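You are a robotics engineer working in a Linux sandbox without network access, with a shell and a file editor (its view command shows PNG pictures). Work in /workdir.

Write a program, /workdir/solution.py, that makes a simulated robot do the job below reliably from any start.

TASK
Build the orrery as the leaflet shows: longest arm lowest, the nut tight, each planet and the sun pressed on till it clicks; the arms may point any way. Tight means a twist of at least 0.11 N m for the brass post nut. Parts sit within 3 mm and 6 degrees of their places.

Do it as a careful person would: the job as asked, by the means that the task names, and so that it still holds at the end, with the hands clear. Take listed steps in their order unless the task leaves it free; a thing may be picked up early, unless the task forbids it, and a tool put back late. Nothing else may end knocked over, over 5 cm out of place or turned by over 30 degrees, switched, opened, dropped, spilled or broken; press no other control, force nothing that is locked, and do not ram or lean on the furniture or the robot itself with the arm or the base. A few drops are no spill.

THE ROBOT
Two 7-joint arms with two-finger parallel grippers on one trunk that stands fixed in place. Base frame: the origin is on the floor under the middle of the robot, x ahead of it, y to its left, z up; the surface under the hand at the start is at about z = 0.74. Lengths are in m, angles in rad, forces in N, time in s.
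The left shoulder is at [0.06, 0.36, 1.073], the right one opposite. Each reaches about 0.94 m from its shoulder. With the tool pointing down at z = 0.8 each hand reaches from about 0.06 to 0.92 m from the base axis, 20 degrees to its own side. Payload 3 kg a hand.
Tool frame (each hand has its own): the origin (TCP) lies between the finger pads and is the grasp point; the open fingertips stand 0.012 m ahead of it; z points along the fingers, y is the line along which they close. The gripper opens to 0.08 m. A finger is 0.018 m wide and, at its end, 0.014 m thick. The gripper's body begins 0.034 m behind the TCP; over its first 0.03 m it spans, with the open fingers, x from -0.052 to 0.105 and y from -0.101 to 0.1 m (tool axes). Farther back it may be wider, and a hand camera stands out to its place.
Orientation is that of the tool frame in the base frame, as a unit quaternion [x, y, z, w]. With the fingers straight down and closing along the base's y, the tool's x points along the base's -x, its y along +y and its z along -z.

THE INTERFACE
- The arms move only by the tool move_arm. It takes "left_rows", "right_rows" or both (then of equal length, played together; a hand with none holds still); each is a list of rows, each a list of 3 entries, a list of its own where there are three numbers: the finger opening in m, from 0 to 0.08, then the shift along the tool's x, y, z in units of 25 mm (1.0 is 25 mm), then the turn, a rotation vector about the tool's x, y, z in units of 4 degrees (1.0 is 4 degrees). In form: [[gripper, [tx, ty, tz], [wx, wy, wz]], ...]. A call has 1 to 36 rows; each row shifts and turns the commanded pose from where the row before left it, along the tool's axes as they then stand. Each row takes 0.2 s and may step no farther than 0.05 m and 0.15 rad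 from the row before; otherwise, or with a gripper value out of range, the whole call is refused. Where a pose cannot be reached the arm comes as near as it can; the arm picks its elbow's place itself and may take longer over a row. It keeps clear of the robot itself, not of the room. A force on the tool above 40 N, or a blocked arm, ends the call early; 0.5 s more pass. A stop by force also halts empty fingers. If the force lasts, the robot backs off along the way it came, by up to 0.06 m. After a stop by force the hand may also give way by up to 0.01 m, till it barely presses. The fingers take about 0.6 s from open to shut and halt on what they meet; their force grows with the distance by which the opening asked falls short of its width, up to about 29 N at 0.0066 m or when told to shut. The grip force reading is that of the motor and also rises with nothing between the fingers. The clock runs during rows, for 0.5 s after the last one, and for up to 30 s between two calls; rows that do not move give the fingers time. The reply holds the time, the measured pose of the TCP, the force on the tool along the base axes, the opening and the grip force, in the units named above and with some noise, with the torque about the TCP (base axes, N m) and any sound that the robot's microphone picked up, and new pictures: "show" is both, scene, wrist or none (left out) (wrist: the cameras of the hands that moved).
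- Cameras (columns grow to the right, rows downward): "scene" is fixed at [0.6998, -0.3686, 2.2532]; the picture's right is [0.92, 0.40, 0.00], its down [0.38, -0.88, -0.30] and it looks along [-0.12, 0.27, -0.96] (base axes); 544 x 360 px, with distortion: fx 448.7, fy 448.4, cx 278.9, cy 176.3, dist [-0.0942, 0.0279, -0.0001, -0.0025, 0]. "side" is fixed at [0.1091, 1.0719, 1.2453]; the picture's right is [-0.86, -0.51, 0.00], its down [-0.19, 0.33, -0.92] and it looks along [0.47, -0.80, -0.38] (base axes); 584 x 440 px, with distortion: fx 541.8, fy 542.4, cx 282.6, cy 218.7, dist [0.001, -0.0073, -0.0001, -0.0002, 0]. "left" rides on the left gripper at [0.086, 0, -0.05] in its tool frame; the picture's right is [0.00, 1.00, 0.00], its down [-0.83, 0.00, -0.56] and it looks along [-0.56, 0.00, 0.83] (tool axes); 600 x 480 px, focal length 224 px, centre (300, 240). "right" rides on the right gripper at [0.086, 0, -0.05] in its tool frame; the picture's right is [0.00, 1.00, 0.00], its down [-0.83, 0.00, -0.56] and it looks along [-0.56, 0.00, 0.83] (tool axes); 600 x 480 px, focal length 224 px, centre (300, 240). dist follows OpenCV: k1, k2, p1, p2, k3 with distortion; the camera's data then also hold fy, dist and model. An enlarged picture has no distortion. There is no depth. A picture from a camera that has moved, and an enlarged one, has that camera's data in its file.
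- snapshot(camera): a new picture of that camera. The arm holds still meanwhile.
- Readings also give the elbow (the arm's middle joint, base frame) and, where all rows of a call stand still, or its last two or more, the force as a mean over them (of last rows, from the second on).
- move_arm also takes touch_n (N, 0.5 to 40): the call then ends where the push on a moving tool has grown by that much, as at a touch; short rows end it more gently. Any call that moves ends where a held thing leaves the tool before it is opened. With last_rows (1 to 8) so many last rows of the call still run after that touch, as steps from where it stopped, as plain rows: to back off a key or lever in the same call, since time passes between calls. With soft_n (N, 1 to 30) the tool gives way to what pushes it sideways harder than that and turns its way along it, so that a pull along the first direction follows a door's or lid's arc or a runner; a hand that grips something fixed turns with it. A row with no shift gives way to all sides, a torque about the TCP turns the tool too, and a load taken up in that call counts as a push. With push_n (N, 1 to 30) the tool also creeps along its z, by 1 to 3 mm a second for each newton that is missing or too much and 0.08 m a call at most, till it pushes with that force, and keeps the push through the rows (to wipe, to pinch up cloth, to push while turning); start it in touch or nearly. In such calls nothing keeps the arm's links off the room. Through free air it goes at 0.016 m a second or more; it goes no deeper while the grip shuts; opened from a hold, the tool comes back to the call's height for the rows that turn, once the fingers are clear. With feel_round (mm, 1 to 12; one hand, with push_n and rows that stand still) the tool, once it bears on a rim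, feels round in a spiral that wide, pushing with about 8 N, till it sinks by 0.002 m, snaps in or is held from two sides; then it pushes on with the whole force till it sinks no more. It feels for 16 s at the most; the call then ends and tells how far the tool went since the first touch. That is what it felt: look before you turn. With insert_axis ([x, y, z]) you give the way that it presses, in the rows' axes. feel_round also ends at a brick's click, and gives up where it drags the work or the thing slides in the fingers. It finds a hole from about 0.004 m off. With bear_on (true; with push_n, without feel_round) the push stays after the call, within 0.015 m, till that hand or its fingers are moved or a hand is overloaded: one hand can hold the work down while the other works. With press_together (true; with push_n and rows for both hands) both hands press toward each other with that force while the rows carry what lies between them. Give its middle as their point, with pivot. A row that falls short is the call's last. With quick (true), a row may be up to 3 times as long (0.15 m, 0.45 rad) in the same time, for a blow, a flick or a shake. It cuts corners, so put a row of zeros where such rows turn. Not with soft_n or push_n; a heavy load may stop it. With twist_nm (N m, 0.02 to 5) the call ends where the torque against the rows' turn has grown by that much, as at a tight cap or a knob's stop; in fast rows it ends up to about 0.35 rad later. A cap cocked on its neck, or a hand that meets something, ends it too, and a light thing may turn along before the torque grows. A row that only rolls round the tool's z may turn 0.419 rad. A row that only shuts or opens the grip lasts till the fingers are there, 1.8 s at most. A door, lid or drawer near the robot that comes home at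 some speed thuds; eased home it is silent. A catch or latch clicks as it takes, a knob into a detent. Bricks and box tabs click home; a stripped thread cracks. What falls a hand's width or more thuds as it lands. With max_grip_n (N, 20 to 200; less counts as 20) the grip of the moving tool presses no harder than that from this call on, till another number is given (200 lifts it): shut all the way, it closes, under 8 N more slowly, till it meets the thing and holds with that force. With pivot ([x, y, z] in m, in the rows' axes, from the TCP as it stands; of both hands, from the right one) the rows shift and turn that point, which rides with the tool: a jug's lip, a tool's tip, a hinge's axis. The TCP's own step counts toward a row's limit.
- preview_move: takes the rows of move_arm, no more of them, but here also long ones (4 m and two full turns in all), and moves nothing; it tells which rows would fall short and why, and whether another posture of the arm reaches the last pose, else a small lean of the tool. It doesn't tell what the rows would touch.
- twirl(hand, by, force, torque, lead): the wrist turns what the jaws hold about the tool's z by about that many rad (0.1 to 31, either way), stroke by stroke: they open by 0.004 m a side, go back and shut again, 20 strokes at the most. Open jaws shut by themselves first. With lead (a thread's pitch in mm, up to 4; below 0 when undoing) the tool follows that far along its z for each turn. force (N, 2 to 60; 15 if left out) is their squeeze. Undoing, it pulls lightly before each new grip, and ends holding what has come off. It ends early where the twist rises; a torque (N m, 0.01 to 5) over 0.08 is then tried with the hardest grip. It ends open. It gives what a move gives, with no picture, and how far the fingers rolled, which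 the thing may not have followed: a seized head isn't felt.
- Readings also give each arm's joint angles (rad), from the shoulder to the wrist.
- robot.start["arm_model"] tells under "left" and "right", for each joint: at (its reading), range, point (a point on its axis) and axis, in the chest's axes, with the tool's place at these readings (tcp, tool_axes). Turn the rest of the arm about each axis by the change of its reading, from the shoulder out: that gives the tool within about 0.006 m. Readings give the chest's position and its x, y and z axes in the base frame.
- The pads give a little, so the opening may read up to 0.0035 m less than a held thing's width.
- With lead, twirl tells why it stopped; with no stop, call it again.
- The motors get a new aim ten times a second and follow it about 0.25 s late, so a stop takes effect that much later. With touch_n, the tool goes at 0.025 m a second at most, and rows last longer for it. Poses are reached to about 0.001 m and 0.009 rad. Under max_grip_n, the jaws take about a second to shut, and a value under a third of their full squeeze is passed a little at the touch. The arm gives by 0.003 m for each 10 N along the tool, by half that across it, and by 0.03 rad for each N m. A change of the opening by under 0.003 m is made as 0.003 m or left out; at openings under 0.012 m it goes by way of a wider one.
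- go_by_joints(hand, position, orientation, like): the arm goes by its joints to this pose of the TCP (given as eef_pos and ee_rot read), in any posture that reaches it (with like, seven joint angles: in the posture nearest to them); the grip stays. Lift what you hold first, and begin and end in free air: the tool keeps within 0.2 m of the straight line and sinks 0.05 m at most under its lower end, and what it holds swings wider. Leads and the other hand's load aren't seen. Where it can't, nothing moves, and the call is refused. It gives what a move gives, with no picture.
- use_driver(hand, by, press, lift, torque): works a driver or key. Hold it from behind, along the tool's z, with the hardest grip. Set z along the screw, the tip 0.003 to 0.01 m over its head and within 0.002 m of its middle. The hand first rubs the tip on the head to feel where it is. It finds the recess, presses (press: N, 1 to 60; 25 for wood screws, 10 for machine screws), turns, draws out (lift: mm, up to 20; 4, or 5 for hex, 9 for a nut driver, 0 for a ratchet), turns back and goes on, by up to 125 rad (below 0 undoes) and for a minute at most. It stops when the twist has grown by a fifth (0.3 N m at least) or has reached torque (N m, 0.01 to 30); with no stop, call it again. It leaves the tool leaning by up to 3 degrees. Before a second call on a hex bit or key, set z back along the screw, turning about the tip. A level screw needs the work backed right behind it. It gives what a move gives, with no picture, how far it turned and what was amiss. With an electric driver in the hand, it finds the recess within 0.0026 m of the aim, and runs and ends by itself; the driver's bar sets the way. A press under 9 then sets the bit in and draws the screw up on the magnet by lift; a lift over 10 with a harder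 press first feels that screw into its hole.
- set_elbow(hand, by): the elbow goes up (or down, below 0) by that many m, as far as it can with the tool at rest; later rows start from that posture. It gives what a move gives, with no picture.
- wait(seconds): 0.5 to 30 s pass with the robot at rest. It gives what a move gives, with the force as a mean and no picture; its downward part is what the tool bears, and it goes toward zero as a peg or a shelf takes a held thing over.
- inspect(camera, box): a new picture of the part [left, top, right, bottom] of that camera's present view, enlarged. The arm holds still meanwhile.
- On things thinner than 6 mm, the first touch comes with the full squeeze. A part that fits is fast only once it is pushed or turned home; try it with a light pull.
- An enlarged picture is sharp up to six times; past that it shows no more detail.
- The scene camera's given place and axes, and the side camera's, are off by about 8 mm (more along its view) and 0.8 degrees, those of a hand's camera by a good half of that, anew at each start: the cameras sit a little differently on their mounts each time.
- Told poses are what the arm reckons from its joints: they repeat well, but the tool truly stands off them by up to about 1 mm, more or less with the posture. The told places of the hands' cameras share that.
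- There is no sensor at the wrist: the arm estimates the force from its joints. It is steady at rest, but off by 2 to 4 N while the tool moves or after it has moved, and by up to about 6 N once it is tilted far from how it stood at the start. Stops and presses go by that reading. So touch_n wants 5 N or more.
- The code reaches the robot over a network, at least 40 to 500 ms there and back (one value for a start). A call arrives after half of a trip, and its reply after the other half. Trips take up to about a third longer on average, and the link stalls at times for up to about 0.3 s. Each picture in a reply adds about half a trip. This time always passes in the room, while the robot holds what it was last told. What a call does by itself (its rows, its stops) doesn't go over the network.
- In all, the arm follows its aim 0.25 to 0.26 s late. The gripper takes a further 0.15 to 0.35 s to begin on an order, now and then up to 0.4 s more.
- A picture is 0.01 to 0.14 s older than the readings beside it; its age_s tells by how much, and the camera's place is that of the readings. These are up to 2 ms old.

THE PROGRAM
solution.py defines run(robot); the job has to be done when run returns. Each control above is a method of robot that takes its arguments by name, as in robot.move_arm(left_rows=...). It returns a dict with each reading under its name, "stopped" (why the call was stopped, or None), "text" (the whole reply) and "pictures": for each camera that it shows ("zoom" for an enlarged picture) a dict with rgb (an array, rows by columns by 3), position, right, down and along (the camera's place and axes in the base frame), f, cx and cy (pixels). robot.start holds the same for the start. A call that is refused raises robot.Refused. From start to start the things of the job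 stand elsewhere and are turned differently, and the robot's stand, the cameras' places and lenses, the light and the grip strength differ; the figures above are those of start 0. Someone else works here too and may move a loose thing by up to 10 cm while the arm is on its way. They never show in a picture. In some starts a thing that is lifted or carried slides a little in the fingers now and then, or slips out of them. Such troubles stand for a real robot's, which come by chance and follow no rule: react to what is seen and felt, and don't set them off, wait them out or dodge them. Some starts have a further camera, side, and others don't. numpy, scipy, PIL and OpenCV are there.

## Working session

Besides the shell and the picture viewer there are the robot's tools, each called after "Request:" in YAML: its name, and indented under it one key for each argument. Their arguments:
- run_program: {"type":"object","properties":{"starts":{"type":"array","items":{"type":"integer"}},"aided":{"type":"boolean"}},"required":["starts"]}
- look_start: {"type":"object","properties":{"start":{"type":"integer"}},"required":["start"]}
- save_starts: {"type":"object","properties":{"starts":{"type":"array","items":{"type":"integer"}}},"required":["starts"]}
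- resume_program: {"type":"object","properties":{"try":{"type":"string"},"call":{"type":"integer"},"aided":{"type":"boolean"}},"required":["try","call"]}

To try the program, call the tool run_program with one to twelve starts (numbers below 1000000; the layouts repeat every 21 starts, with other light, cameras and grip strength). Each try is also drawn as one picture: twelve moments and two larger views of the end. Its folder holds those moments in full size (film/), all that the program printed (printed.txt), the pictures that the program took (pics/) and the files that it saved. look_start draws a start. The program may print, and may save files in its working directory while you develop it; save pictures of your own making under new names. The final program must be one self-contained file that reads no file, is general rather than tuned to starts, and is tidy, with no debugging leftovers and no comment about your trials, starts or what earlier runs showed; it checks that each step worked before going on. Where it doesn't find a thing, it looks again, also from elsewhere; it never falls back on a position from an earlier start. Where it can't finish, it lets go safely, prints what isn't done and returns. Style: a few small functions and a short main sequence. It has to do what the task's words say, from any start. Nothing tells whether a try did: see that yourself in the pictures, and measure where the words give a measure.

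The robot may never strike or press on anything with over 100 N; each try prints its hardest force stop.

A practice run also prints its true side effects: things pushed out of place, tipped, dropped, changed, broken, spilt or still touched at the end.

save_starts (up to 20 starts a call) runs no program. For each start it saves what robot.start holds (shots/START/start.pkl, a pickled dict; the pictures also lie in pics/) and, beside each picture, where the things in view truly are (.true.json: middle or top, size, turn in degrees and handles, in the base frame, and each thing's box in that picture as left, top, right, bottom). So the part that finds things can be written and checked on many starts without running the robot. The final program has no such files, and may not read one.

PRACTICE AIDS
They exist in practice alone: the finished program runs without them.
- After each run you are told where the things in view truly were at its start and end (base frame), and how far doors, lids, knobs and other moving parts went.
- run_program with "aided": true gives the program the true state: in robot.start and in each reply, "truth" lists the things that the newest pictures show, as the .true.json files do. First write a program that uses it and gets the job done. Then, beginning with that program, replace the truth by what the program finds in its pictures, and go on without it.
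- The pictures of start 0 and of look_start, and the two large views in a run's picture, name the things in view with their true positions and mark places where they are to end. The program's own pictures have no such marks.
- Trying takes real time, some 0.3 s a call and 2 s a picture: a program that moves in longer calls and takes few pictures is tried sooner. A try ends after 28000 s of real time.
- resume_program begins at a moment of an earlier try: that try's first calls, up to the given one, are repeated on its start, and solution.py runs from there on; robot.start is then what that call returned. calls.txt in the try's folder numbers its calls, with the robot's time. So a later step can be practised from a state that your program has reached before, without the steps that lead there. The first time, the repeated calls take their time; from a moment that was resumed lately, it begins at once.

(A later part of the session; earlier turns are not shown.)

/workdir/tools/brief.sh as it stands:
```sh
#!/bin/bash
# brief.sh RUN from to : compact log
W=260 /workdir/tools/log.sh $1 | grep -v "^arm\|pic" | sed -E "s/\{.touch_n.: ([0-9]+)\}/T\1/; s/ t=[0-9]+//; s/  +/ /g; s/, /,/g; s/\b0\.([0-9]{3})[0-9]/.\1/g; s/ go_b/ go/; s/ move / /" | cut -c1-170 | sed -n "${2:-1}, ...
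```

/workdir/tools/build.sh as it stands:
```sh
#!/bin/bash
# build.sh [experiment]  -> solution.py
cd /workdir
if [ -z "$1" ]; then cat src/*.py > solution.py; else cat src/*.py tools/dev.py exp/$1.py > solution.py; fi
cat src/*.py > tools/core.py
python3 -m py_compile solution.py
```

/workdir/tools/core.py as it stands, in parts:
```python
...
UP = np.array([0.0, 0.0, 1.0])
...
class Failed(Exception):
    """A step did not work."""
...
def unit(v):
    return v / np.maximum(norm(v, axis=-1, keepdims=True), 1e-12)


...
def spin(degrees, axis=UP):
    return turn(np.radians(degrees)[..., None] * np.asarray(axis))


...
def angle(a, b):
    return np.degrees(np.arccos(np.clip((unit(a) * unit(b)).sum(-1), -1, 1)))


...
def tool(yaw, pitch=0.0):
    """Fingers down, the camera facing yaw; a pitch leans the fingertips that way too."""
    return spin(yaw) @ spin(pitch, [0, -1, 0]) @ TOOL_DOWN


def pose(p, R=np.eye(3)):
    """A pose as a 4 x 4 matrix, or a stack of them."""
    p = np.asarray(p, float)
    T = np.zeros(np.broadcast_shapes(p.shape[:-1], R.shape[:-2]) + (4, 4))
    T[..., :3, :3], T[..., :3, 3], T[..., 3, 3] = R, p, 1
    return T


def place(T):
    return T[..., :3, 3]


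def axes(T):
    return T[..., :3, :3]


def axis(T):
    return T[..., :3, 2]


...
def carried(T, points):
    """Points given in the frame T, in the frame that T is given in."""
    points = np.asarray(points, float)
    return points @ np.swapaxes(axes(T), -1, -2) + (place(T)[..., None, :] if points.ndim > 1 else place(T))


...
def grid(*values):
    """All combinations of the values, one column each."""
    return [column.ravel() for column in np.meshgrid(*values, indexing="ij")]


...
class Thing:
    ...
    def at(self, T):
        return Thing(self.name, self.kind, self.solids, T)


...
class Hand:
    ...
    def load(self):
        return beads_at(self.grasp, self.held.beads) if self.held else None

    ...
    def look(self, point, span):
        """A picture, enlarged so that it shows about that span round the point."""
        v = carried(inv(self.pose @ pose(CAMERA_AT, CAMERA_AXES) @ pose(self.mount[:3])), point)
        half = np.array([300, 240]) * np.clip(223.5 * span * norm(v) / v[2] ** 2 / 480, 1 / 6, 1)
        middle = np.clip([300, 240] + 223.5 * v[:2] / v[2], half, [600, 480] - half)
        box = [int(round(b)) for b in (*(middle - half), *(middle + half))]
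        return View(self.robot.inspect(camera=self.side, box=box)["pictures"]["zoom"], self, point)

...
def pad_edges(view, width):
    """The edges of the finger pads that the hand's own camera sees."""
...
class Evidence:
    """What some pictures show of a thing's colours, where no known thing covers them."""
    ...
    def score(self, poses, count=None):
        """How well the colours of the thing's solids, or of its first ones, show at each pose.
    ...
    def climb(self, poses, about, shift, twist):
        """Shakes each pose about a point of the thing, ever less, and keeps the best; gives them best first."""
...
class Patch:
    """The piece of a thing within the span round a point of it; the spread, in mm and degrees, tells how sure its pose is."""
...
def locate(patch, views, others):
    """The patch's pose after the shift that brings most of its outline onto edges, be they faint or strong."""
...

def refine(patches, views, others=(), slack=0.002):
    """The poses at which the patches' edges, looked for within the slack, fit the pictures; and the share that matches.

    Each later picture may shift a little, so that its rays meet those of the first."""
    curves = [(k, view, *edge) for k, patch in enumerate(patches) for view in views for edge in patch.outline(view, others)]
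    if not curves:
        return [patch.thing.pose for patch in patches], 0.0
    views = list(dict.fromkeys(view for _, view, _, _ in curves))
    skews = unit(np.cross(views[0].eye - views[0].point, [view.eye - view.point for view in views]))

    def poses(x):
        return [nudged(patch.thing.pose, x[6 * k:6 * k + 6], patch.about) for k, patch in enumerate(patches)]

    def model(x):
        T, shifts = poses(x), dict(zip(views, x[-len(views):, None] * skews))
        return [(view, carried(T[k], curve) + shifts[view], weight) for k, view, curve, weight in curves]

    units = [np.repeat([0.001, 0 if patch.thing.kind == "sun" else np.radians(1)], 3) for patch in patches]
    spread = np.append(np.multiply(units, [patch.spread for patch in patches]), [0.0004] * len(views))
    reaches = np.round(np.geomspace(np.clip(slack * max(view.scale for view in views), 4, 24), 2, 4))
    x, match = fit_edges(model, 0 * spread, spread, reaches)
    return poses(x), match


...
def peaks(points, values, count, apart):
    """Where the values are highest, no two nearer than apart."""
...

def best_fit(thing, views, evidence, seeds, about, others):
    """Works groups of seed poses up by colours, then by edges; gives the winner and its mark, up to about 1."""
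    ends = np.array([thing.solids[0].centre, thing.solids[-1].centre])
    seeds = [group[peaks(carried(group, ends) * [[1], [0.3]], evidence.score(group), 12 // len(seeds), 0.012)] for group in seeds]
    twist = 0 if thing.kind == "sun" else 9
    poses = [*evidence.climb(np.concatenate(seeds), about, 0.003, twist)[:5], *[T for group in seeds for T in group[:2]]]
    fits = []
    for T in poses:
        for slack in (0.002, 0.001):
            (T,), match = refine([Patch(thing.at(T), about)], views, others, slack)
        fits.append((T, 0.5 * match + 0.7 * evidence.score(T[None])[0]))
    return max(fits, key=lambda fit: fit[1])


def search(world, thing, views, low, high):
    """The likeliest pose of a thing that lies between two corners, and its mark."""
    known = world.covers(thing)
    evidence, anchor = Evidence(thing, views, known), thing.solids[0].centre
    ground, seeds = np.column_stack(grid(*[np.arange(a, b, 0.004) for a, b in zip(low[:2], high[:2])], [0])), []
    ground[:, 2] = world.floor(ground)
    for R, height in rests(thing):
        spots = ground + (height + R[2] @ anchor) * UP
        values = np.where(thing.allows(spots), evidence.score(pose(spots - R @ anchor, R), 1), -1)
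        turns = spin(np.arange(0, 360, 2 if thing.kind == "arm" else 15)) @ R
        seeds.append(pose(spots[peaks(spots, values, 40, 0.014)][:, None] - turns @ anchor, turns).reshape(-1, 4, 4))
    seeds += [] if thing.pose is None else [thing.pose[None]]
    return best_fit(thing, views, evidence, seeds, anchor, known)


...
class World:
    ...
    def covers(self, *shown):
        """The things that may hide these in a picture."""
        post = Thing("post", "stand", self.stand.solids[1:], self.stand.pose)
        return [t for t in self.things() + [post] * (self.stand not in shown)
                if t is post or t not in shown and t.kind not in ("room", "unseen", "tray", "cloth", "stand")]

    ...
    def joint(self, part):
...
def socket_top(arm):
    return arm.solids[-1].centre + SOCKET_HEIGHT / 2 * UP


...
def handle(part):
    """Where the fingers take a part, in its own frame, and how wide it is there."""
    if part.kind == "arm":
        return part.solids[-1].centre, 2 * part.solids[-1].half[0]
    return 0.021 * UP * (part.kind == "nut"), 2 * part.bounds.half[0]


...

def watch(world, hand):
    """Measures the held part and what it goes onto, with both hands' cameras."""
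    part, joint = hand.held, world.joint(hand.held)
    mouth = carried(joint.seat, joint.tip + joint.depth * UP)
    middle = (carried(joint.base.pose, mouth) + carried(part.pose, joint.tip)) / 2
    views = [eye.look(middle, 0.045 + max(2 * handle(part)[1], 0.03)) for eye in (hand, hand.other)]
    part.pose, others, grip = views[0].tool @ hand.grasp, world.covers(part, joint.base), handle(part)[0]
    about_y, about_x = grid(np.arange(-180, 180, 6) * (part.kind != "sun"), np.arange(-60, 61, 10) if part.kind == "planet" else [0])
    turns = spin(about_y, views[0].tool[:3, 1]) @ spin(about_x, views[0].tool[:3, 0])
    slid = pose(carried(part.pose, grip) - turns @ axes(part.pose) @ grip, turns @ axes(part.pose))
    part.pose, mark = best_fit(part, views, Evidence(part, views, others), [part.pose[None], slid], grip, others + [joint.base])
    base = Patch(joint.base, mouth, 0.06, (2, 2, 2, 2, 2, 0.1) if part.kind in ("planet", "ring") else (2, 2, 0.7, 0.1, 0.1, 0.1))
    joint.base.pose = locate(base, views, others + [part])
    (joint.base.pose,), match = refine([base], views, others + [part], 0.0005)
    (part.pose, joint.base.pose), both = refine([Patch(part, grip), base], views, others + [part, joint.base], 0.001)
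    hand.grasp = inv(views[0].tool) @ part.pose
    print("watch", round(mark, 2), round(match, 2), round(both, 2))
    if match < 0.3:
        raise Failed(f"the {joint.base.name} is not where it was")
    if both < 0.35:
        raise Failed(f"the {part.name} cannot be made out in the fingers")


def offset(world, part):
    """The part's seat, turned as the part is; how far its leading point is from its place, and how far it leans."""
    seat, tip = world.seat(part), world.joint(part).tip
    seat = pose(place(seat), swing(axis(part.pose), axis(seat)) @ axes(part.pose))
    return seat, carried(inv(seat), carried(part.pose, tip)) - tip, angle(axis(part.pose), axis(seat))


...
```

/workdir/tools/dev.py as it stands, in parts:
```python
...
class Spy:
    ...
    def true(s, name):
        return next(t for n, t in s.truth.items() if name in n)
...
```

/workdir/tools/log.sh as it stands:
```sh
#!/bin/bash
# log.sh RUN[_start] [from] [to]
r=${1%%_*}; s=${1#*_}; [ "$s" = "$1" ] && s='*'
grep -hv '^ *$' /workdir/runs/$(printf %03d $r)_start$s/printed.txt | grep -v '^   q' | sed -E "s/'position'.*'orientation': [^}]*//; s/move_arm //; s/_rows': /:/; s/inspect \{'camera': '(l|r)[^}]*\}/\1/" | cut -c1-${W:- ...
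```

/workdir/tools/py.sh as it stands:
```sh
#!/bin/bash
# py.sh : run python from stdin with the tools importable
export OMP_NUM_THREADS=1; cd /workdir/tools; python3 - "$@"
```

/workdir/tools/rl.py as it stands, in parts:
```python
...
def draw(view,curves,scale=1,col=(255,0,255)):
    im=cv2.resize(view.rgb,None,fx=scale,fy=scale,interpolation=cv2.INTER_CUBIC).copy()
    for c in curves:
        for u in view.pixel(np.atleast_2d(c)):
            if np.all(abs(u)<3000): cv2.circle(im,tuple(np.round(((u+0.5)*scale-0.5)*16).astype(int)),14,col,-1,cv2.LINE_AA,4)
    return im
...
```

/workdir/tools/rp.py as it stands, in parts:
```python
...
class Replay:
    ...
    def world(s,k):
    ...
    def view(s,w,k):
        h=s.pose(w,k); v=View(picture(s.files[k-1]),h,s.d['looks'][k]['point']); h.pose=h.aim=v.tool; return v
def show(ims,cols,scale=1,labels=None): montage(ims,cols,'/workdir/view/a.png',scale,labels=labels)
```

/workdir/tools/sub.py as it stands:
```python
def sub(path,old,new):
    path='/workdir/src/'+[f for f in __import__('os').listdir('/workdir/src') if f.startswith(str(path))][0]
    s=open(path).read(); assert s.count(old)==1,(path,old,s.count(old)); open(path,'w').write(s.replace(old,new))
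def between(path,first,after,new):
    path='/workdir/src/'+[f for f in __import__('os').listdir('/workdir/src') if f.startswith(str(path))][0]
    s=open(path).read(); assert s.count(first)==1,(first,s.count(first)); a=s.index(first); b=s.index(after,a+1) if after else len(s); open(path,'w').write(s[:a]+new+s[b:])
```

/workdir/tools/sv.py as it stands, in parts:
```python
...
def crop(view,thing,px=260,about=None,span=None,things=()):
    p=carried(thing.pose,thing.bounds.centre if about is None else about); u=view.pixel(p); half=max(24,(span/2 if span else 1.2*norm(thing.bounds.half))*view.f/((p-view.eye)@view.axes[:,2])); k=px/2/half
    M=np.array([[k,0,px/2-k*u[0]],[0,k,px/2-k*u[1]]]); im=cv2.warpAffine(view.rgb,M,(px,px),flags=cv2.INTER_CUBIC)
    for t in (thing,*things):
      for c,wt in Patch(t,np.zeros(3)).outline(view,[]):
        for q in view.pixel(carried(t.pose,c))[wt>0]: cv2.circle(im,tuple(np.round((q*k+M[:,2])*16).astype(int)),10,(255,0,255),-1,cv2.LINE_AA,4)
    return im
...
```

View /workdir/view/a.png

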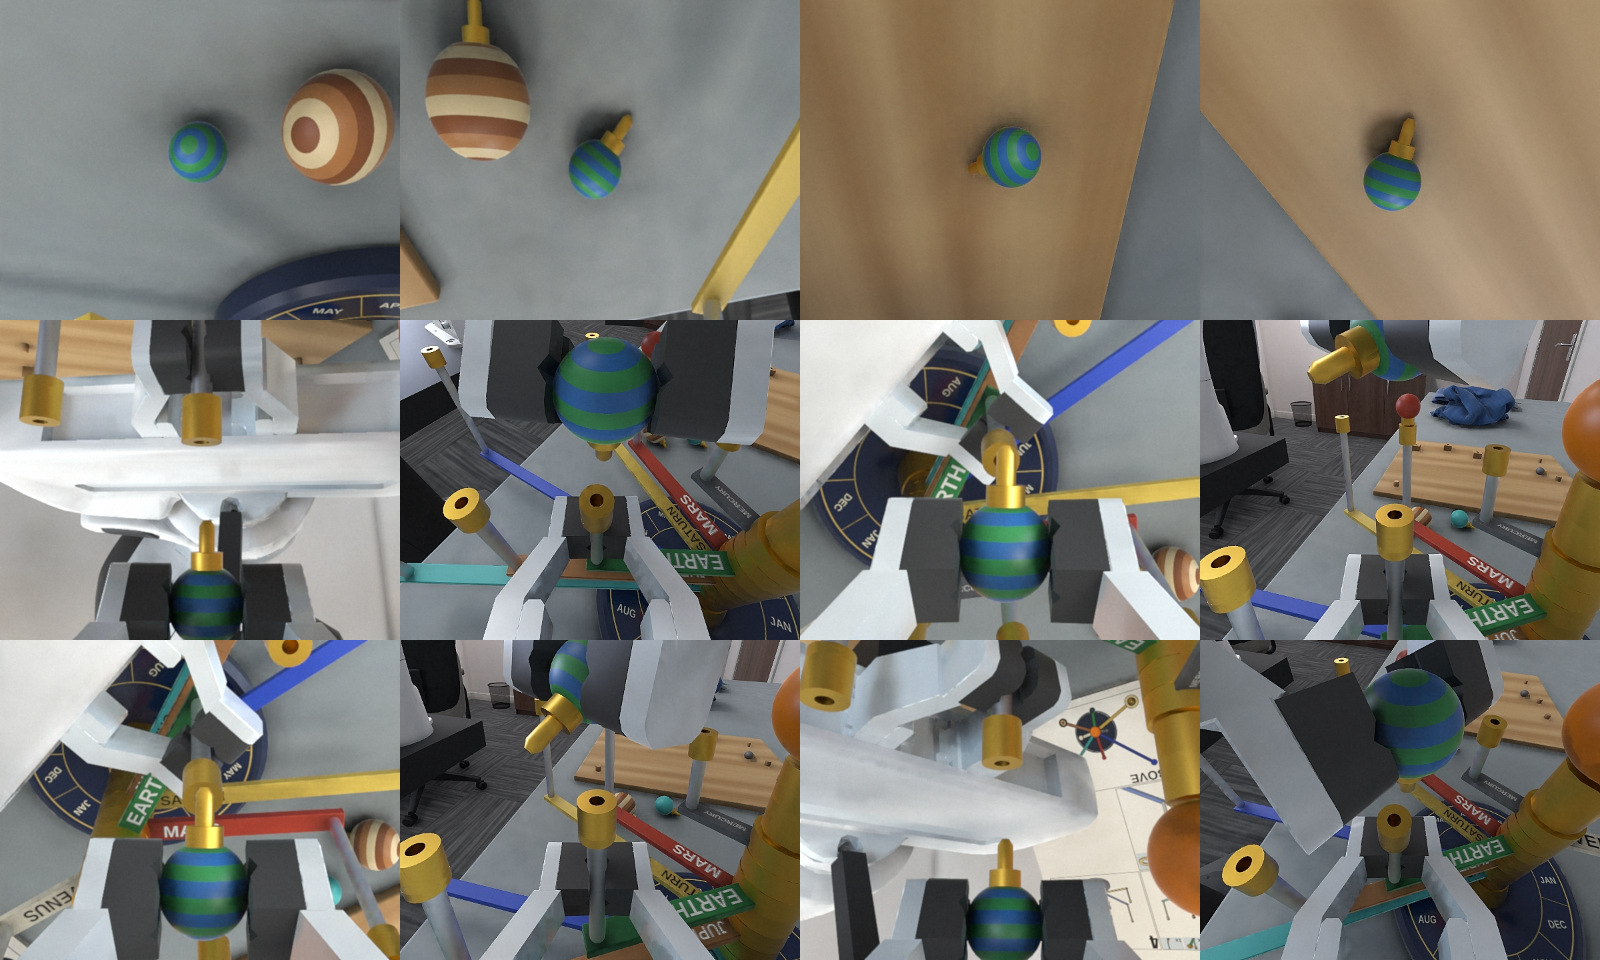

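```bash
cd /workdir && tools/py.sh <<'E'
from rp import *
import core
R=Replay('48_1'); ims=[]
for k in (18,37,39):
    w=R.world(k); hand=w.left; g0=R.d['looks'][18]['held'][0][2]; part=hand.held; joint=w.joint(part)
    views=[R.view(w,k),R.view(w,k+1)]
    part.pose=views[0].tool@g0; others=w.covers(part,joint.base)
    ev=Evidence(part,views,others)
    T=part.pose
    print(k,'prior',ev.score(T[None]),ev.score(T[None],1), [p[1] for p in ev.probes])
    for v in views: ims.append(crop(v,part,400,span=0.06))
    for slack in (0.002,0.001):
        (T,),m=refine([Patch(part.at(T),np.zeros(3))],views,others+[joint.base],slack)
        print(round(m,2),ev.score(T[None]),angle(axis(T),axis(part.pose)),1000*(place(T)-place(part.pose)))
    for v in views: ims.append(crop(v,part.at(T),400,span=0.06))
show(ims,4,1)
E
```

```text
18 prior [0.3425] [0.4731] [3.6e-05, np.float64(1.6e-05), np.float64(4e-06)]
0.41 [0.3452] 2.3736623419602036 [ 0.2624 -0.1937 -0.8333]
0.43 [0.3434] 1.3468503085584083 [ 0.3339 -0.4868 -0.7925]
37 prior [0.3736] [0.2791] [3.6e-05, np.float64(1.6e-05), np.float64(4e-06)]
0.48 [0.3708] 8.478055599007469 [ 0.3746  0.0479 -0.3177]
0.48 [0.3723] 11.817033969289897 [ 0.6993 -0.4442 -0.2165]
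39 prior [0.2453] [0.3032] [3.6e-05, np.float64(1.6e-05), np.float64(4e-06)]
0.43 [0.2448] 9.149248314681468 [-0.0901  0.4196 -0.2837]
0.41 [0.2447] 13.789071325160696 [ 0.0516  0.0156 -0.1087]
```

View /workdir/view/a.png

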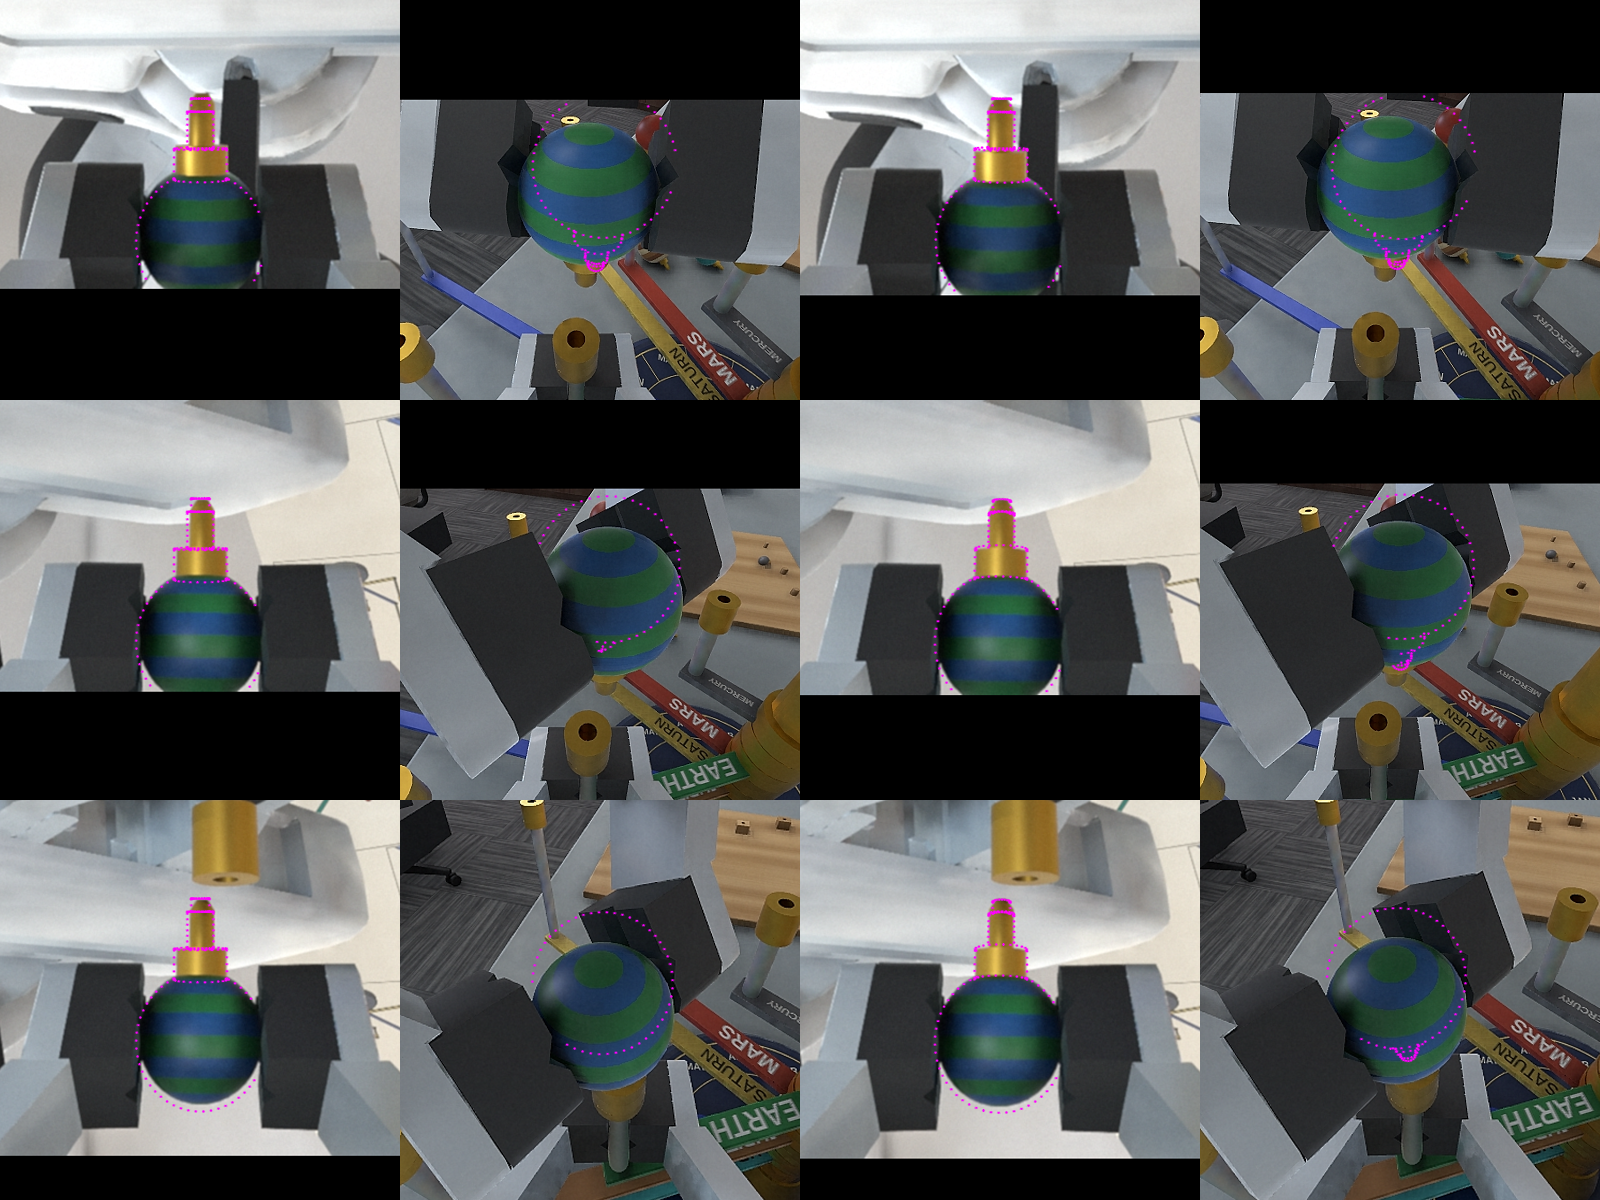

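```bash
cd /workdir && tools/py.sh <<'E'
from rp import *
import json,glob
for f in sorted(glob.glob('/workdir/shots/1/pics/*scene*.true.json'))[:1]:
    d=json.load(open(f)); d=d if isinstance(d,list) else list(d.values())[0]
    for t in d:
        if 'ball' in t['name']: print({k:v for k,v in t.items() if k!='box'})
R=Replay('48_1'); ims=[]
for k in (6,8,18,22,37,39,41):
    w=R.world(k); hand=[h for h in w.hands if h.held][0]; part=hand.held; joint=w.joint(part); arm=joint.base
    views=[R.view(w,k),R.view(w,k+1)]
    for v in views:
        im=draw(v,[c for _,c,_ in pad_edges(v,v.hand.width)],1) if k in (18,37) else None
        if im is not None: ims.append(im)
    print(k,[ (v.hand.side,np.round(v.eye,3),np.round(1000*v.hand.mount,1)) for v in views])
show(ims,2,1)
E
```

```text
Traceback (most recent call last):
  File "<stdin>", line 5, in <module>
TypeError: 'float' object is not iterable
```

View /workdir/view/a.png

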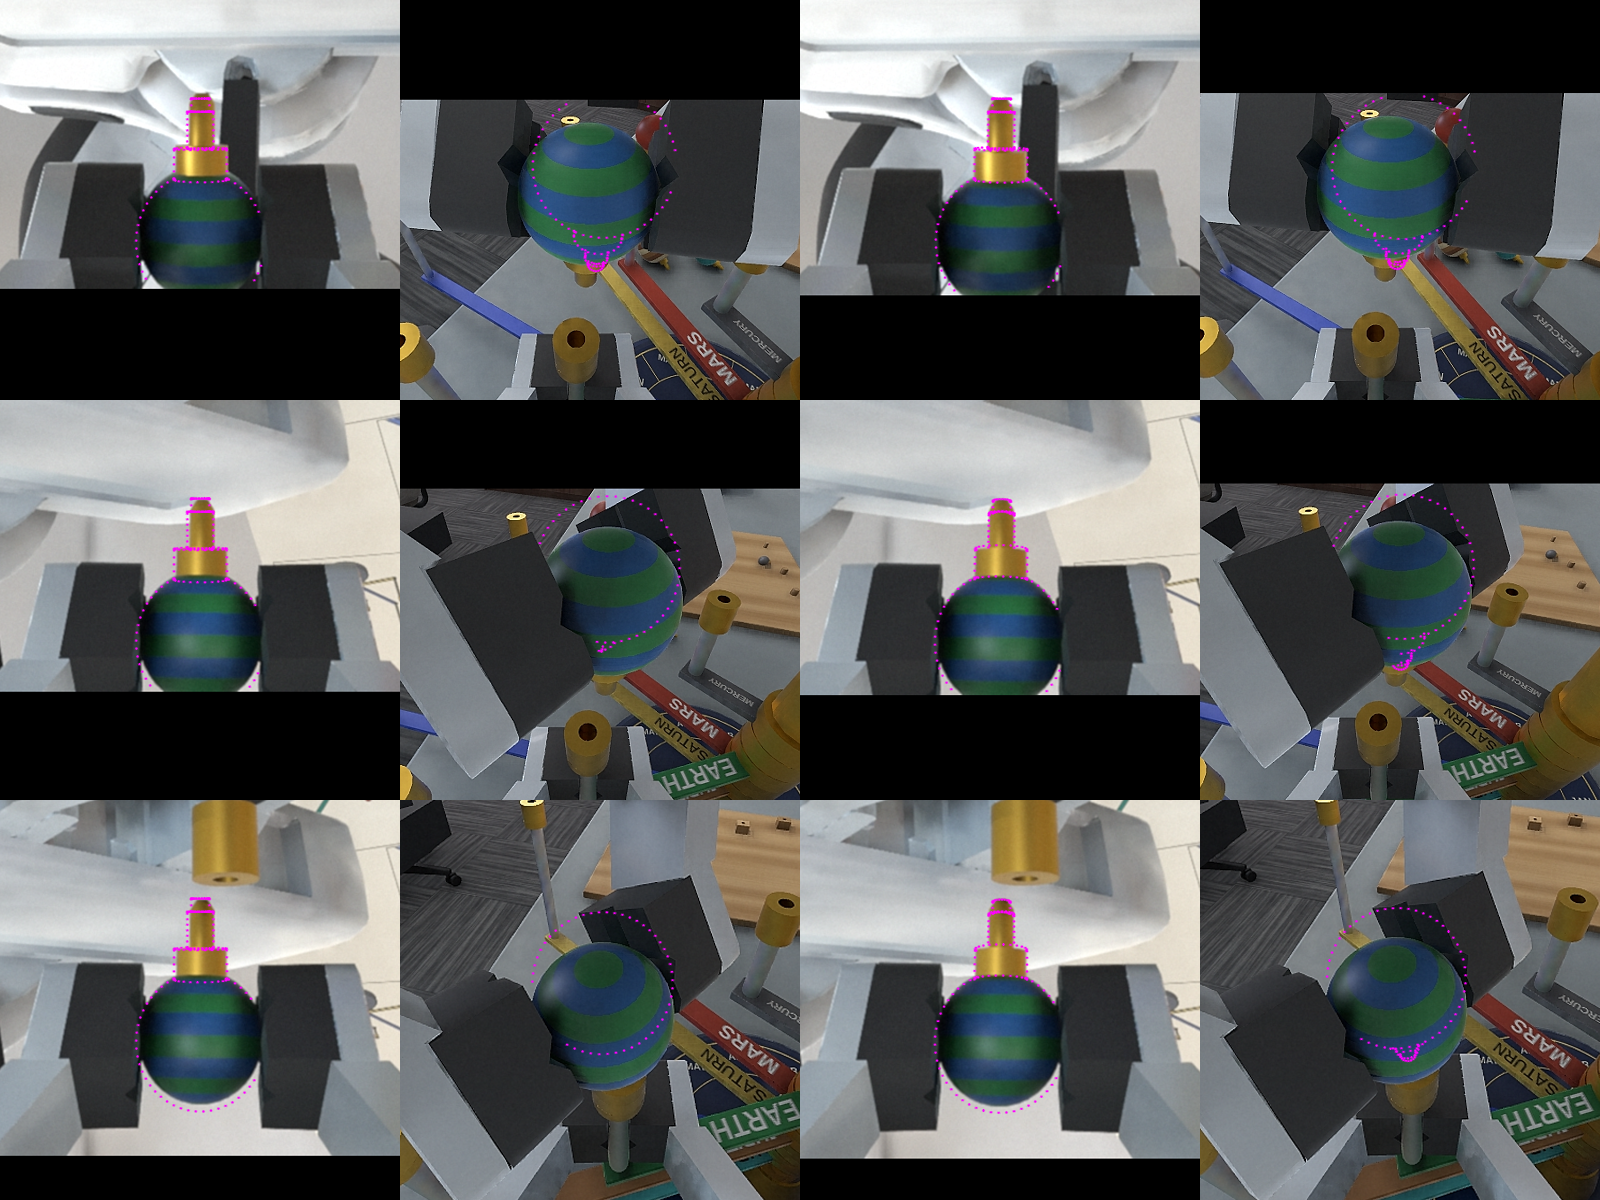

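```bash
cd /workdir && tools/py.sh <<'E'
from rp import *
R=Replay('48_1'); ims=[]
for n,t in R.truth.items():
    if 'ball' in n: print(n,{k:v for k,v in t.items() if k in('size','tilt','centre')})
for k in (6,8,18,22,37,39,41):
    w=R.world(k); hand=[h for h in w.hands if h.held][0]; part=hand.held; joint=w.joint(part); arm=joint.base
    views=[R.view(w,k),R.view(w,k+1)]
    for v in views:
        im=draw(v,[c for _,c,_ in pad_edges(v,v.hand.width+0.002)],1) if k in (18,37) else None
        if im is not None: ims.append(im)
    print(k,[ (v.hand.side,np.round(v.eye,3)) for v in views])
print([np.round(1000*v.hand.mount,1) for v in views])
show(ims,4,0.7)
E
```

```text
blue neptune ball {'centre': [0.471, -0.346, 0.748], 'size': [0.021, 0.021, 0.032], 'tilt': 64}
teal uranus ball {'centre': [0.574, 0.282, 0.749], 'size': [0.022, 0.022, 0.033], 'tilt': 63}
yellow saturn ball {'centre': [0.537, -0.03, 0.758], 'size': [0.032, 0.032, 0.037], 'tilt': 0}
brown jupiter ball {'centre': [0.525, 0.258, 0.753], 'size': [0.032, 0.032, 0.043], 'tilt': 56}
red mars ball {'centre': [0.518, 0.169, 0.904], 'size': [0.015, 0.015, 0.026], 'tilt': 3}
green earth ball {'centre': [0.528, 0.08, 0.91], 'size': [0.019, 0.019, 0.03], 'tilt': 2}
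6 [('right', array([0.577, 0.087, 0.925])), ('left', array([0.538, 0.214, 0.956]))]
8 [('right', array([0.576, 0.086, 0.905])), ('left', array([0.538, 0.214, 0.956]))]
18 [('left', array([0.493, 0.179, 0.92 ])), ('right', array([0.544, 0.049, 0.959]))]
22 [('left', array([0.497, 0.026, 1.033])), ('right', array([0.542, 0.022, 0.937]))]
37 [('left', array([0.441, 0.139, 0.933])), ('right', array([0.534, 0.047, 0.959]))]
39 [('left', array([0.437, 0.136, 0.917])), ('right', array([0.534, 0.047, 0.959]))]
41 [('left', array([0.436, 0.142, 0.919])), ('right', array([0.534, 0.047, 0.959]))]
[array([ 1. ,  1.1, -5. , -4.1, -5.4, -1.2]), array([-0.2, -2.3,  8.2,  6.1,  5.1,  2.7])]
```

View /workdir/view/a.png

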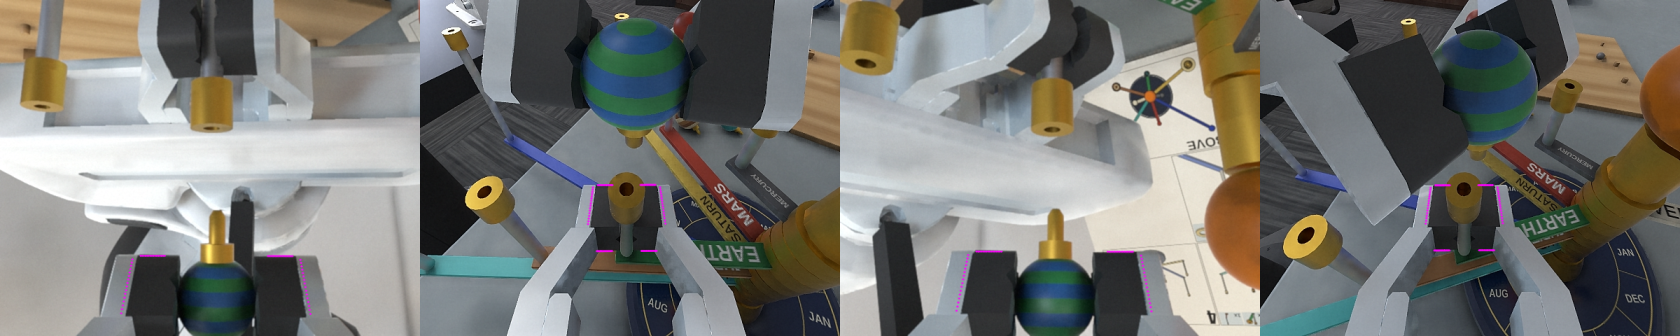

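```bash
cd /workdir && tools/py.sh <<'E'
from rp import *
R=Replay('48_1'); ims=[]
for k in (6,8,18,22,37,41):
    w=R.world(k); hand=[h for h in w.hands if h.held][0]; part=hand.held; joint=w.joint(part); arm=joint.base
    g0=R.d['looks'][18 if k>=18 else 6]['held'][0][2]
    views=[R.view(w,k),R.view(w,k+1)]
    T0=views[0].tool@g0; part.pose=T0; out=[]
    mouth=socket_top(arm); A0=arm.pose
    for v in views:
        part.pose=T0
        p=Patch(part,np.zeros(3),spread=(3,3,3,2,2,2)); part.pose=locate(p,[v],[]); 
        for s in (0.001,0.0005): (part.pose,),m=refine([p],[v],[],s)
        arm.pose=A0; b=Patch(arm,mouth,0.025,(3,3,3,2,2,.1)); arm.pose=locate(b,[v],[part])
        for s in (0.001,0.0005): (arm.pose,),m2=refine([b],[v],[part],s)
        out.append((place(part.pose),carried(arm.pose,mouth)))
        print(k,v.hand.side,'ball',np.round(1000*(place(part.pose)-place(T0)),1),round(m,2),'ray',np.round(unit(place(T0)-v.eye),2),round(1000*norm(place(T0)-v.eye)),'sock',np.round(1000*(carried(arm.pose,mouth)-carried(A0,mouth)),1),round(m2,2),np.round(unit(carried(A0,mouth)-v.eye),2))
        ims.append(crop(v,part,330,about=joint.tip,span=0.07,things=[arm]))
show(ims,6,.8)
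E
```

```text
6 right ball [-1.7  2.3  0.3] 0.58 ray [-0.58  0.8   0.16] 100 sock [1.4 1.8 1.9] 0.97 [-0.59  0.76 -0.27]
6 left ball [-2.9  0.4 -1.2] 0.64 ray [-0.37 -0.88 -0.28] 54 sock [0.8 1.2 0.7] 0.96 [-0.29 -0.61 -0.74]
8 right ball [-1.4  1.9 -0.1] 0.6 ray [-0.59  0.8   0.15] 100 sock [-0.3  0.3  0.2] 0.96 [-0.59  0.81 -0.06]
8 left ball [-1.8  1.  -0.9] 0.8 ray [-0.33 -0.76 -0.56] 63 sock [-0.6 -1.  -1.2] 0.89 [-0.28 -0.61 -0.74]
18 left ball [ 0.9 -1.2 -0.5] 0.58 ray [ 0.35 -0.92  0.17] 107 sock [ 2.1 -0.9  1.2] 0.88 [ 0.34 -0.91 -0.23]
18 right ball [-1.3 -1.7 -1. ] 0.35 ray [-0.33  0.79 -0.52] 40 sock [-0.3 -0.1 -0.5] 0.96 [-0.19  0.39 -0.9 ]
22 left ball [ 0.2  0.4 -2.7] 0.47 ray [ 0.31  0.47 -0.83] 107 sock [ 0.6 -0.2  3.7] 0.79 [ 0.22  0.34 -0.91]
22 right ball [ 4.8 -0.9 -0.8] 0.21 ray [-0.21  0.97  0.14] 57 sock [-0.3 -0.6  0.2] 0.99 [-0.17  0.79 -0.6 ]
37 left ball [ 3.9 -2.6 -0.5] 0.68 ray [ 0.83 -0.56  0.04] 107 sock [1.8 0.9 1.6] 0.94 [ 0.78 -0.53 -0.34]
37 right ball [ 1.  -3.3 -2.4] 0.82 ray [-0.11  0.84 -0.54] 39 sock [-0.5 -0.4 -0.2] 0.99 [-0.06  0.44 -0.89]
41 left ball [-2.4  1.7 -1.3] 0.34 ray [ 0.83 -0.55  0.02] 107 sock [ 2.4 -1.6 -0.7] 0.93 [ 0.82 -0.54 -0.19]
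41 right ball [ 1.  -3.4 -2.4] 1.0 ray [-0.16  0.68 -0.72] 52 sock [-0.3 -2.7 -2.2] 0.96 [-0.06  0.48 -0.88]
```

```bash
cd /workdir && tools/py.sh <<'E'
from sub import *
sub(45,'''    Each later picture may shift a little, so that its rays meet those of the first."""''','''    Each later camera may shift a little, so that it agrees with the first."""''')
sub(45,'''    views = list(dict.fromkeys(view for _, view, _, _ in curves))
    skews = unit(np.cross(views[0].eye - views[0].point, [view.eye - view.point for view in views]))
''','''    first, *later = dict.fromkeys(view for _, view, _, _ in curves)
''')
sub(45,'''        T, shifts = poses(x), dict(zip(views, x[-len(views):, None] * skews))
        return [(view, carried(T[k], curve) + shifts[view], weight) for k, view, curve, weight in curves]
''','''        T, shifts = poses(x), dict(zip(later, x[6 * len(patches):].reshape(-1, 3)))
        return [(view, carried(T[k], curve) + shifts.get(view, 0), weight) for k, view, curve, weight in curves]
''')
sub(45,'''[0.0004] * len(views))
''','''[[0.0004 if view.hand is first.hand else 0.001] * 3 for view in later])
''')
sub(45,'''def refine(patches''','''def register(patch, views, others):
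    """Finds the patch in the first of two pictures, and shifts the second camera till it shows it in the same place."""
    patch.thing.pose = locate(patch, views, others)
    first, second = (locate(patch, [view], others) for view in views)
    miss, ray = place(second) - place(first), unit(carried(first, patch.about) - views[1].eye)
    patch.thing.pose, views[1].eye = first, views[1].eye - miss + (miss @ ray) * ray
    (patch.thing.pose,), match = refine([patch], views, others, 0.0005)
    return match


def refine(patches''')
between(70,'def watch(','def offset(','''def regrasp(part, views, others):
    """The held part's pose: about as it was thought to be, unless one turned in the fingers fits clearly better."""
    grip, evidence = handle(part)[0], Evidence(part, views, others)
    about_y, about_x = grid(np.arange(-180, 180, 6) * (part.kind != "sun"), np.arange(-60, 61, 10) if part.kind == "planet" else [0])
    turns = spin(about_y, views[0].tool[:3, 1]) @ spin(about_x, views[0].tool[:3, 0]) @ axes(part.pose)
    slid, mark = best_fit(part, views, evidence, [part.pose[None], pose(carried(part.pose, grip) - turns @ grip, turns)], grip, others)
    kept, former = polish(part.at(locate(Patch(part, grip, spread=(2, 2, 2)), views, others)), views, evidence, grip, others)
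    print("regrasp", round(former, 2), round(mark, 2), round(angle(axis(kept), axis(part.pose)), 1), round(angle(axis(kept), axis(slid)), 1))
    return slid if mark > former + 0.05 else kept


def watch(world, hand, first=False):
    """Measures the held part and what it goes onto, with both hands' cameras."""
    part, joint = hand.held, world.joint(hand.held)
    mouth = carried(joint.seat, joint.tip + joint.depth * UP)
    middle = (carried(joint.base.pose, mouth) + carried(part.pose, joint.tip)) / 2
    views = [eye.look(middle, 0.045 + max(2 * handle(part)[1], 0.03)) for eye in (hand, hand.other)]
    part.pose, others = views[0].tool @ hand.grasp, world.covers(part, joint.base)
    base = Patch(joint.base, mouth, 0.06, (2, 2, 2, 2, 2, 0.1) if part.kind in ("planet", "ring") else (2, 2, 0.7, 0.1, 0.1, 0.1))
    match, held = register(base, views, others + [part]), Patch(part, handle(part)[0], spread=(2, 2, 2, 0.7, 0.7, 0.7))
    if match < 0.3:
        raise Failed(f"the {joint.base.name} is not where it was")
    part.pose = (regrasp(part, views, others + [joint.base]) if first else locate(held, views, others + [joint.base]))
    for slack in (0.001, 0.0005):
        (part.pose, joint.base.pose), both = refine([held, base], views, others + [part, joint.base], slack)
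    hand.grasp = inv(views[0].tool) @ part.pose
    print("watch", round(match, 2), round(both, 2))
    if both < 0.35:
        raise Failed(f"the {part.name} cannot be made out in the fingers")


''')
between(45,'def best_fit(','def search(','''def polish(thing, views, evidence, about, others):
    """The thing's pose fitted to the edges, and its mark, up to about 1."""
    T = thing.pose
    for slack in (0.002, 0.001):
        (T,), match = refine([Patch(thing.at(T), about)], views, others, slack)
    return T, 0.5 * match + 0.7 * evidence.score(T[None])[0]


def best_fit(thing, views, evidence, seeds, about, others):
    """Works groups of seed poses up by colours, then by edges; gives the winner and its mark."""
    ends = np.array([thing.solids[0].centre, thing.solids[-1].centre])
    seeds = [group[peaks(carried(group, ends) * [[1], [0.3]], evidence.score(group), 12 // len(seeds), 0.012)] for group in seeds]
    twist = 0 if thing.kind == "sun" else 9
    poses = [*evidence.climb(np.concatenate(seeds), about, 0.003, twist)[:5], *[T for group in seeds for T in group[:2]]]
    return max((polish(thing.at(T), views, evidence, about, others) for T in poses), key=lambda fit: fit[1])


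''')
E
tools/build.sh && cat > tools/wt.py <<'E'
"""replays watch on saved picture pairs: wt(run,[k...]) """
from rp import *
import core,time
def wt(run,ks,firsts=(),name=None,px=330,span=0.07):
    R=Replay(run); ims=[]; g=None
    for k in ks:
        w=R.world(k); hand=[h for h in w.hands if h.held][0]; part=hand.held; joint=w.joint(part)
        views=[R.view(w,k),R.view(w,k+1)]; R.pose(w,k); hand.pose=hand.aim=views[0].tool
        if g is not None and g[0]==part.name: hand.grasp=g[1]
        g0=hand.grasp; part.pose=hand.pose@hand.grasp
        hand.look=lambda *a:views[0]; hand.other.look=lambda *a:views[1]; e0=views[1].eye.copy(); t=time.time()
        print(k,part.name,end=' ')
        try: watch(w,hand,k in firsts)
        except Failed as e: print('FAIL',e)
        _,miss,lean=offset(w,part); g=part.name,hand.grasp
        print('    miss',np.round(1000*(miss-joint.depth*UP),2),round(lean,1),'eye',np.round(1000*(views[1].eye-e0),1),'grasp',np.round(1000*(place(hand.grasp)-place(g0)),1),round(angle(axis(hand.grasp),axis(g0)),1),f'{time.time()-t:.1f}s')
        ims+= [crop(v,part,px,about=joint.tip,span=span,things=[joint.base]) for v in views]
    return ims
E
tools/py.sh <<'E'
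from wt import *
show(wt('48_1',[6,8,18,22,24,37,39,41],[6,18,22,37],px=300),6,.9)
E
```

```text
6 mars regrasp 0.52 0.58 2.4 2.0
watch 0.92 0.69
    miss [-0.78 -2.36 23.35] 0.6 eye [-0.7  0.4 -0.1] grasp [-1.4  0.   1.2] 1.0 1.0s
8 mars watch 0.9 0.77
    miss [ 0.06 -0.53  2.73] 1.2 eye [-0.3  0.2 -0. ] grasp [-1.1  0.   0.6] 1.3 0.4s
18 earth regrasp 0.49 0.52 3.6 30.9
watch 0.91 0.73
    miss [ 0.9   1.54 21.4 ] 1.7 eye [1.4 1.6 0.5] grasp [-1.7  0.2  2.2] 2.2 1.0s
22 earth regrasp 0.41 0.42 3.4 32.5
watch 0.88 0.68
    miss [-18.21   6.58  38.28] 68.2 eye [1.7 0.9 0.9] grasp [ 0.2 -0.2  0.2] 3.6 1.0s
24 earth watch 0.93 0.7
    miss [-16.9    6.46  20.66] 54.6 eye [0.8 1.2 1.5] grasp [ 0.7  0.1 -0.6] 0.2 0.4s
37 earth regrasp 0.55 0.56 1.5 2.6
watch 0.92 0.71
    miss [ 0.83  0.56 20.46] 9.1 eye [1.5 1.9 0.9] grasp [-2.5 -0.1  1.2] 1.8 1.0s
39 earth watch 0.73 0.59
    miss [-3.52 -2.91  3.85] 8.9 eye [ 1.4 -1.8 -1.1] grasp [ 0.1  0.  -0.1] 0.6 0.4s
41 earth watch 0.93 0.74
    miss [-4.04  1.4   3.99] 9.2 eye [0.5 1.8 0.9] grasp [-0.2  0.   0.1] 0.4 0.4s
```

```bash
cd /workdir && tools/brief.sh 48_1 118 190 | grep -v "go \[" | head -50; tools/py.sh <<'E'
from wt import *
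show(wt('48_1',[18,22,24],[18,22],px=300)+wt('48_1',[37,39,41],[37],px=300),6,.9)
E
```

```text
#605 R [0.531,.078,.862] y-76 p-100 F [2,0,1] w 0.016 
#606 R [.542,.035,0.855] y-76 p-100 F [1,0,0] w 0.016 
Trying again: the earth has turned too far in the fingers.
dial 0.75 [.602 .116 .759]
#614 L T9 [.610,-0.122,.772] y-75 p33 F [-2,0,6] w .017 
#615 L [.610,-.121,.772] y-75 p33 F [-1,0,0] w .028 
#616 L [.603,-0.098,.807] y-75 p33 F [-1,2,-3] w .028 
close earth 0.1
close earth 0.7
#632 L [.339,.380,1.12] y-0 p-0 F [-2,1,0] w .035 
#635 L T9 [.625,-0.181,0.765] y103 p-33 F [-2,3,-1] w .035 
#636 L [0.625,-0.181,.764] y103 p-33 F [-1,2,-1] w .017 
#637 L T12 [.625,-.181,.824] y103 p-33 F [0,3,-2] w .017 
#638 R [.340,-0.38,1.1203] y0 p-0 F [0,0,-1] w 0.016 
Trying again: the right hand finds no clear way to [0.544 0.035 0.856].
dial 0.84 [.601 .115 .759]
#643 R [.552,.087,1.065] y30 p10 F [1,-1,-1] w 0.016 cpu3 
#647 R [.540,0.061,.873] y-61 p-82 F [1,0,1] w 0.016 
#648 R [.530,0.078,.870] y-61 p-82 F [3,1,1] w 0.016 
#649 R [.531,.078,.870] y-61 p-82 F [5,2,0] w .004 
#650 REFUSED goy_joints it found no way there; nothing moved
#652 REFUSED goy_joints it found no way there; nothing moved
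#654 REFUSED goy_joints it found no way there; nothing moved
#655 R [.531,.078,.871] y-61 p-82 F [2,0,-1] w .015 
#656 R [.552,.039,.877] y-61 p-82 F [2,1,0] w .015 
Trying again: the left arm: it found no way there; nothing moved.
dial 0.74 [.602 .116 .759]
#661 R [.561,.155,1.0652] y-45 p10 F [2,0,-1] w .015 cpu3 
#665 R [.535,.059,.873] y-76 p-82 F [2,0,0] w .015 
#666 R [.530,.078,.870] y-76 p-82 F [2,0,1] w .015 
#667 R [.531,.078,.870] y-77 p-82 F [3,0,0] w 0.005 
watch 0.53 0.49 0.5
miss [ 2.46 4.02 19.66] 0.5
#671 L [.523,.077,.931] y-33 p36 F [0,4,2] w .017 
#672 L [.523,.077,.922] y-33 p36 F [0,3,3] w .017 
watch 0.46 0.66 0.62
miss [ 2.39 -5.26 2.78] 1.7
#675 L [.522,.083,.931] y-33 p35 F [-1,2,1] w .017 
#676 L [.522,.083,.923] y-33 p35 F [-2,3,2] w .017 
watch 0.44 0.57 0.55
miss [ 0.24 -0.36 3.2 ] 0.5
#679 L [.523,.082,.920] y-33 p35 F [-1,3,1] w .017 
#680 L [.522,.082,.919] y-33 p35 F [-2,2,2] w .017 
18 earth regrasp 0.49 0.52 3.6 30.9
watch 0.91 0.73
    miss [ 0.9   1.54 21.4 ] 1.7 eye [1.4 1.6 0.5] grasp [-1.7  0.2  2.2] 2.2 1.0s
22 earth regrasp 0.41 0.42 3.4 32.5
watch 0.88 0.68
    miss [-18.21   6.58  38.28] 68.2 eye [1.7 0.9 0.9] grasp [ 0.2 -0.2  0.2] 3.6 1.0s
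24 earth watch 0.93 0.7
    miss [-16.9    6.46  20.66] 54.6 eye [0.8 1.2 1.5] grasp [ 0.7  0.1 -0.6] 0.2 0.4s
37 earth regrasp 0.61 0.6 0.7 0.1
watch 0.92 0.76
    miss [ 3.85 -0.46 20.18] 1.1 eye [1.5 1.9 0.9] grasp [-2.  -0.   2.5] 0.6 0.9s
39 earth watch 0.72 0.61
    miss [-0.18 -4.02  3.53] 0.9 eye [ 1.4 -1.8 -1.1] grasp [ 0.1 -0.  -0.1] 0.4 0.4s
41 earth watch 0.94 0.75
    miss [-1.08  0.41  3.75] 0.4 eye [0.3 1.9 1. ] grasp [-0.2  0.   0.1] 0.5 0.4s
```

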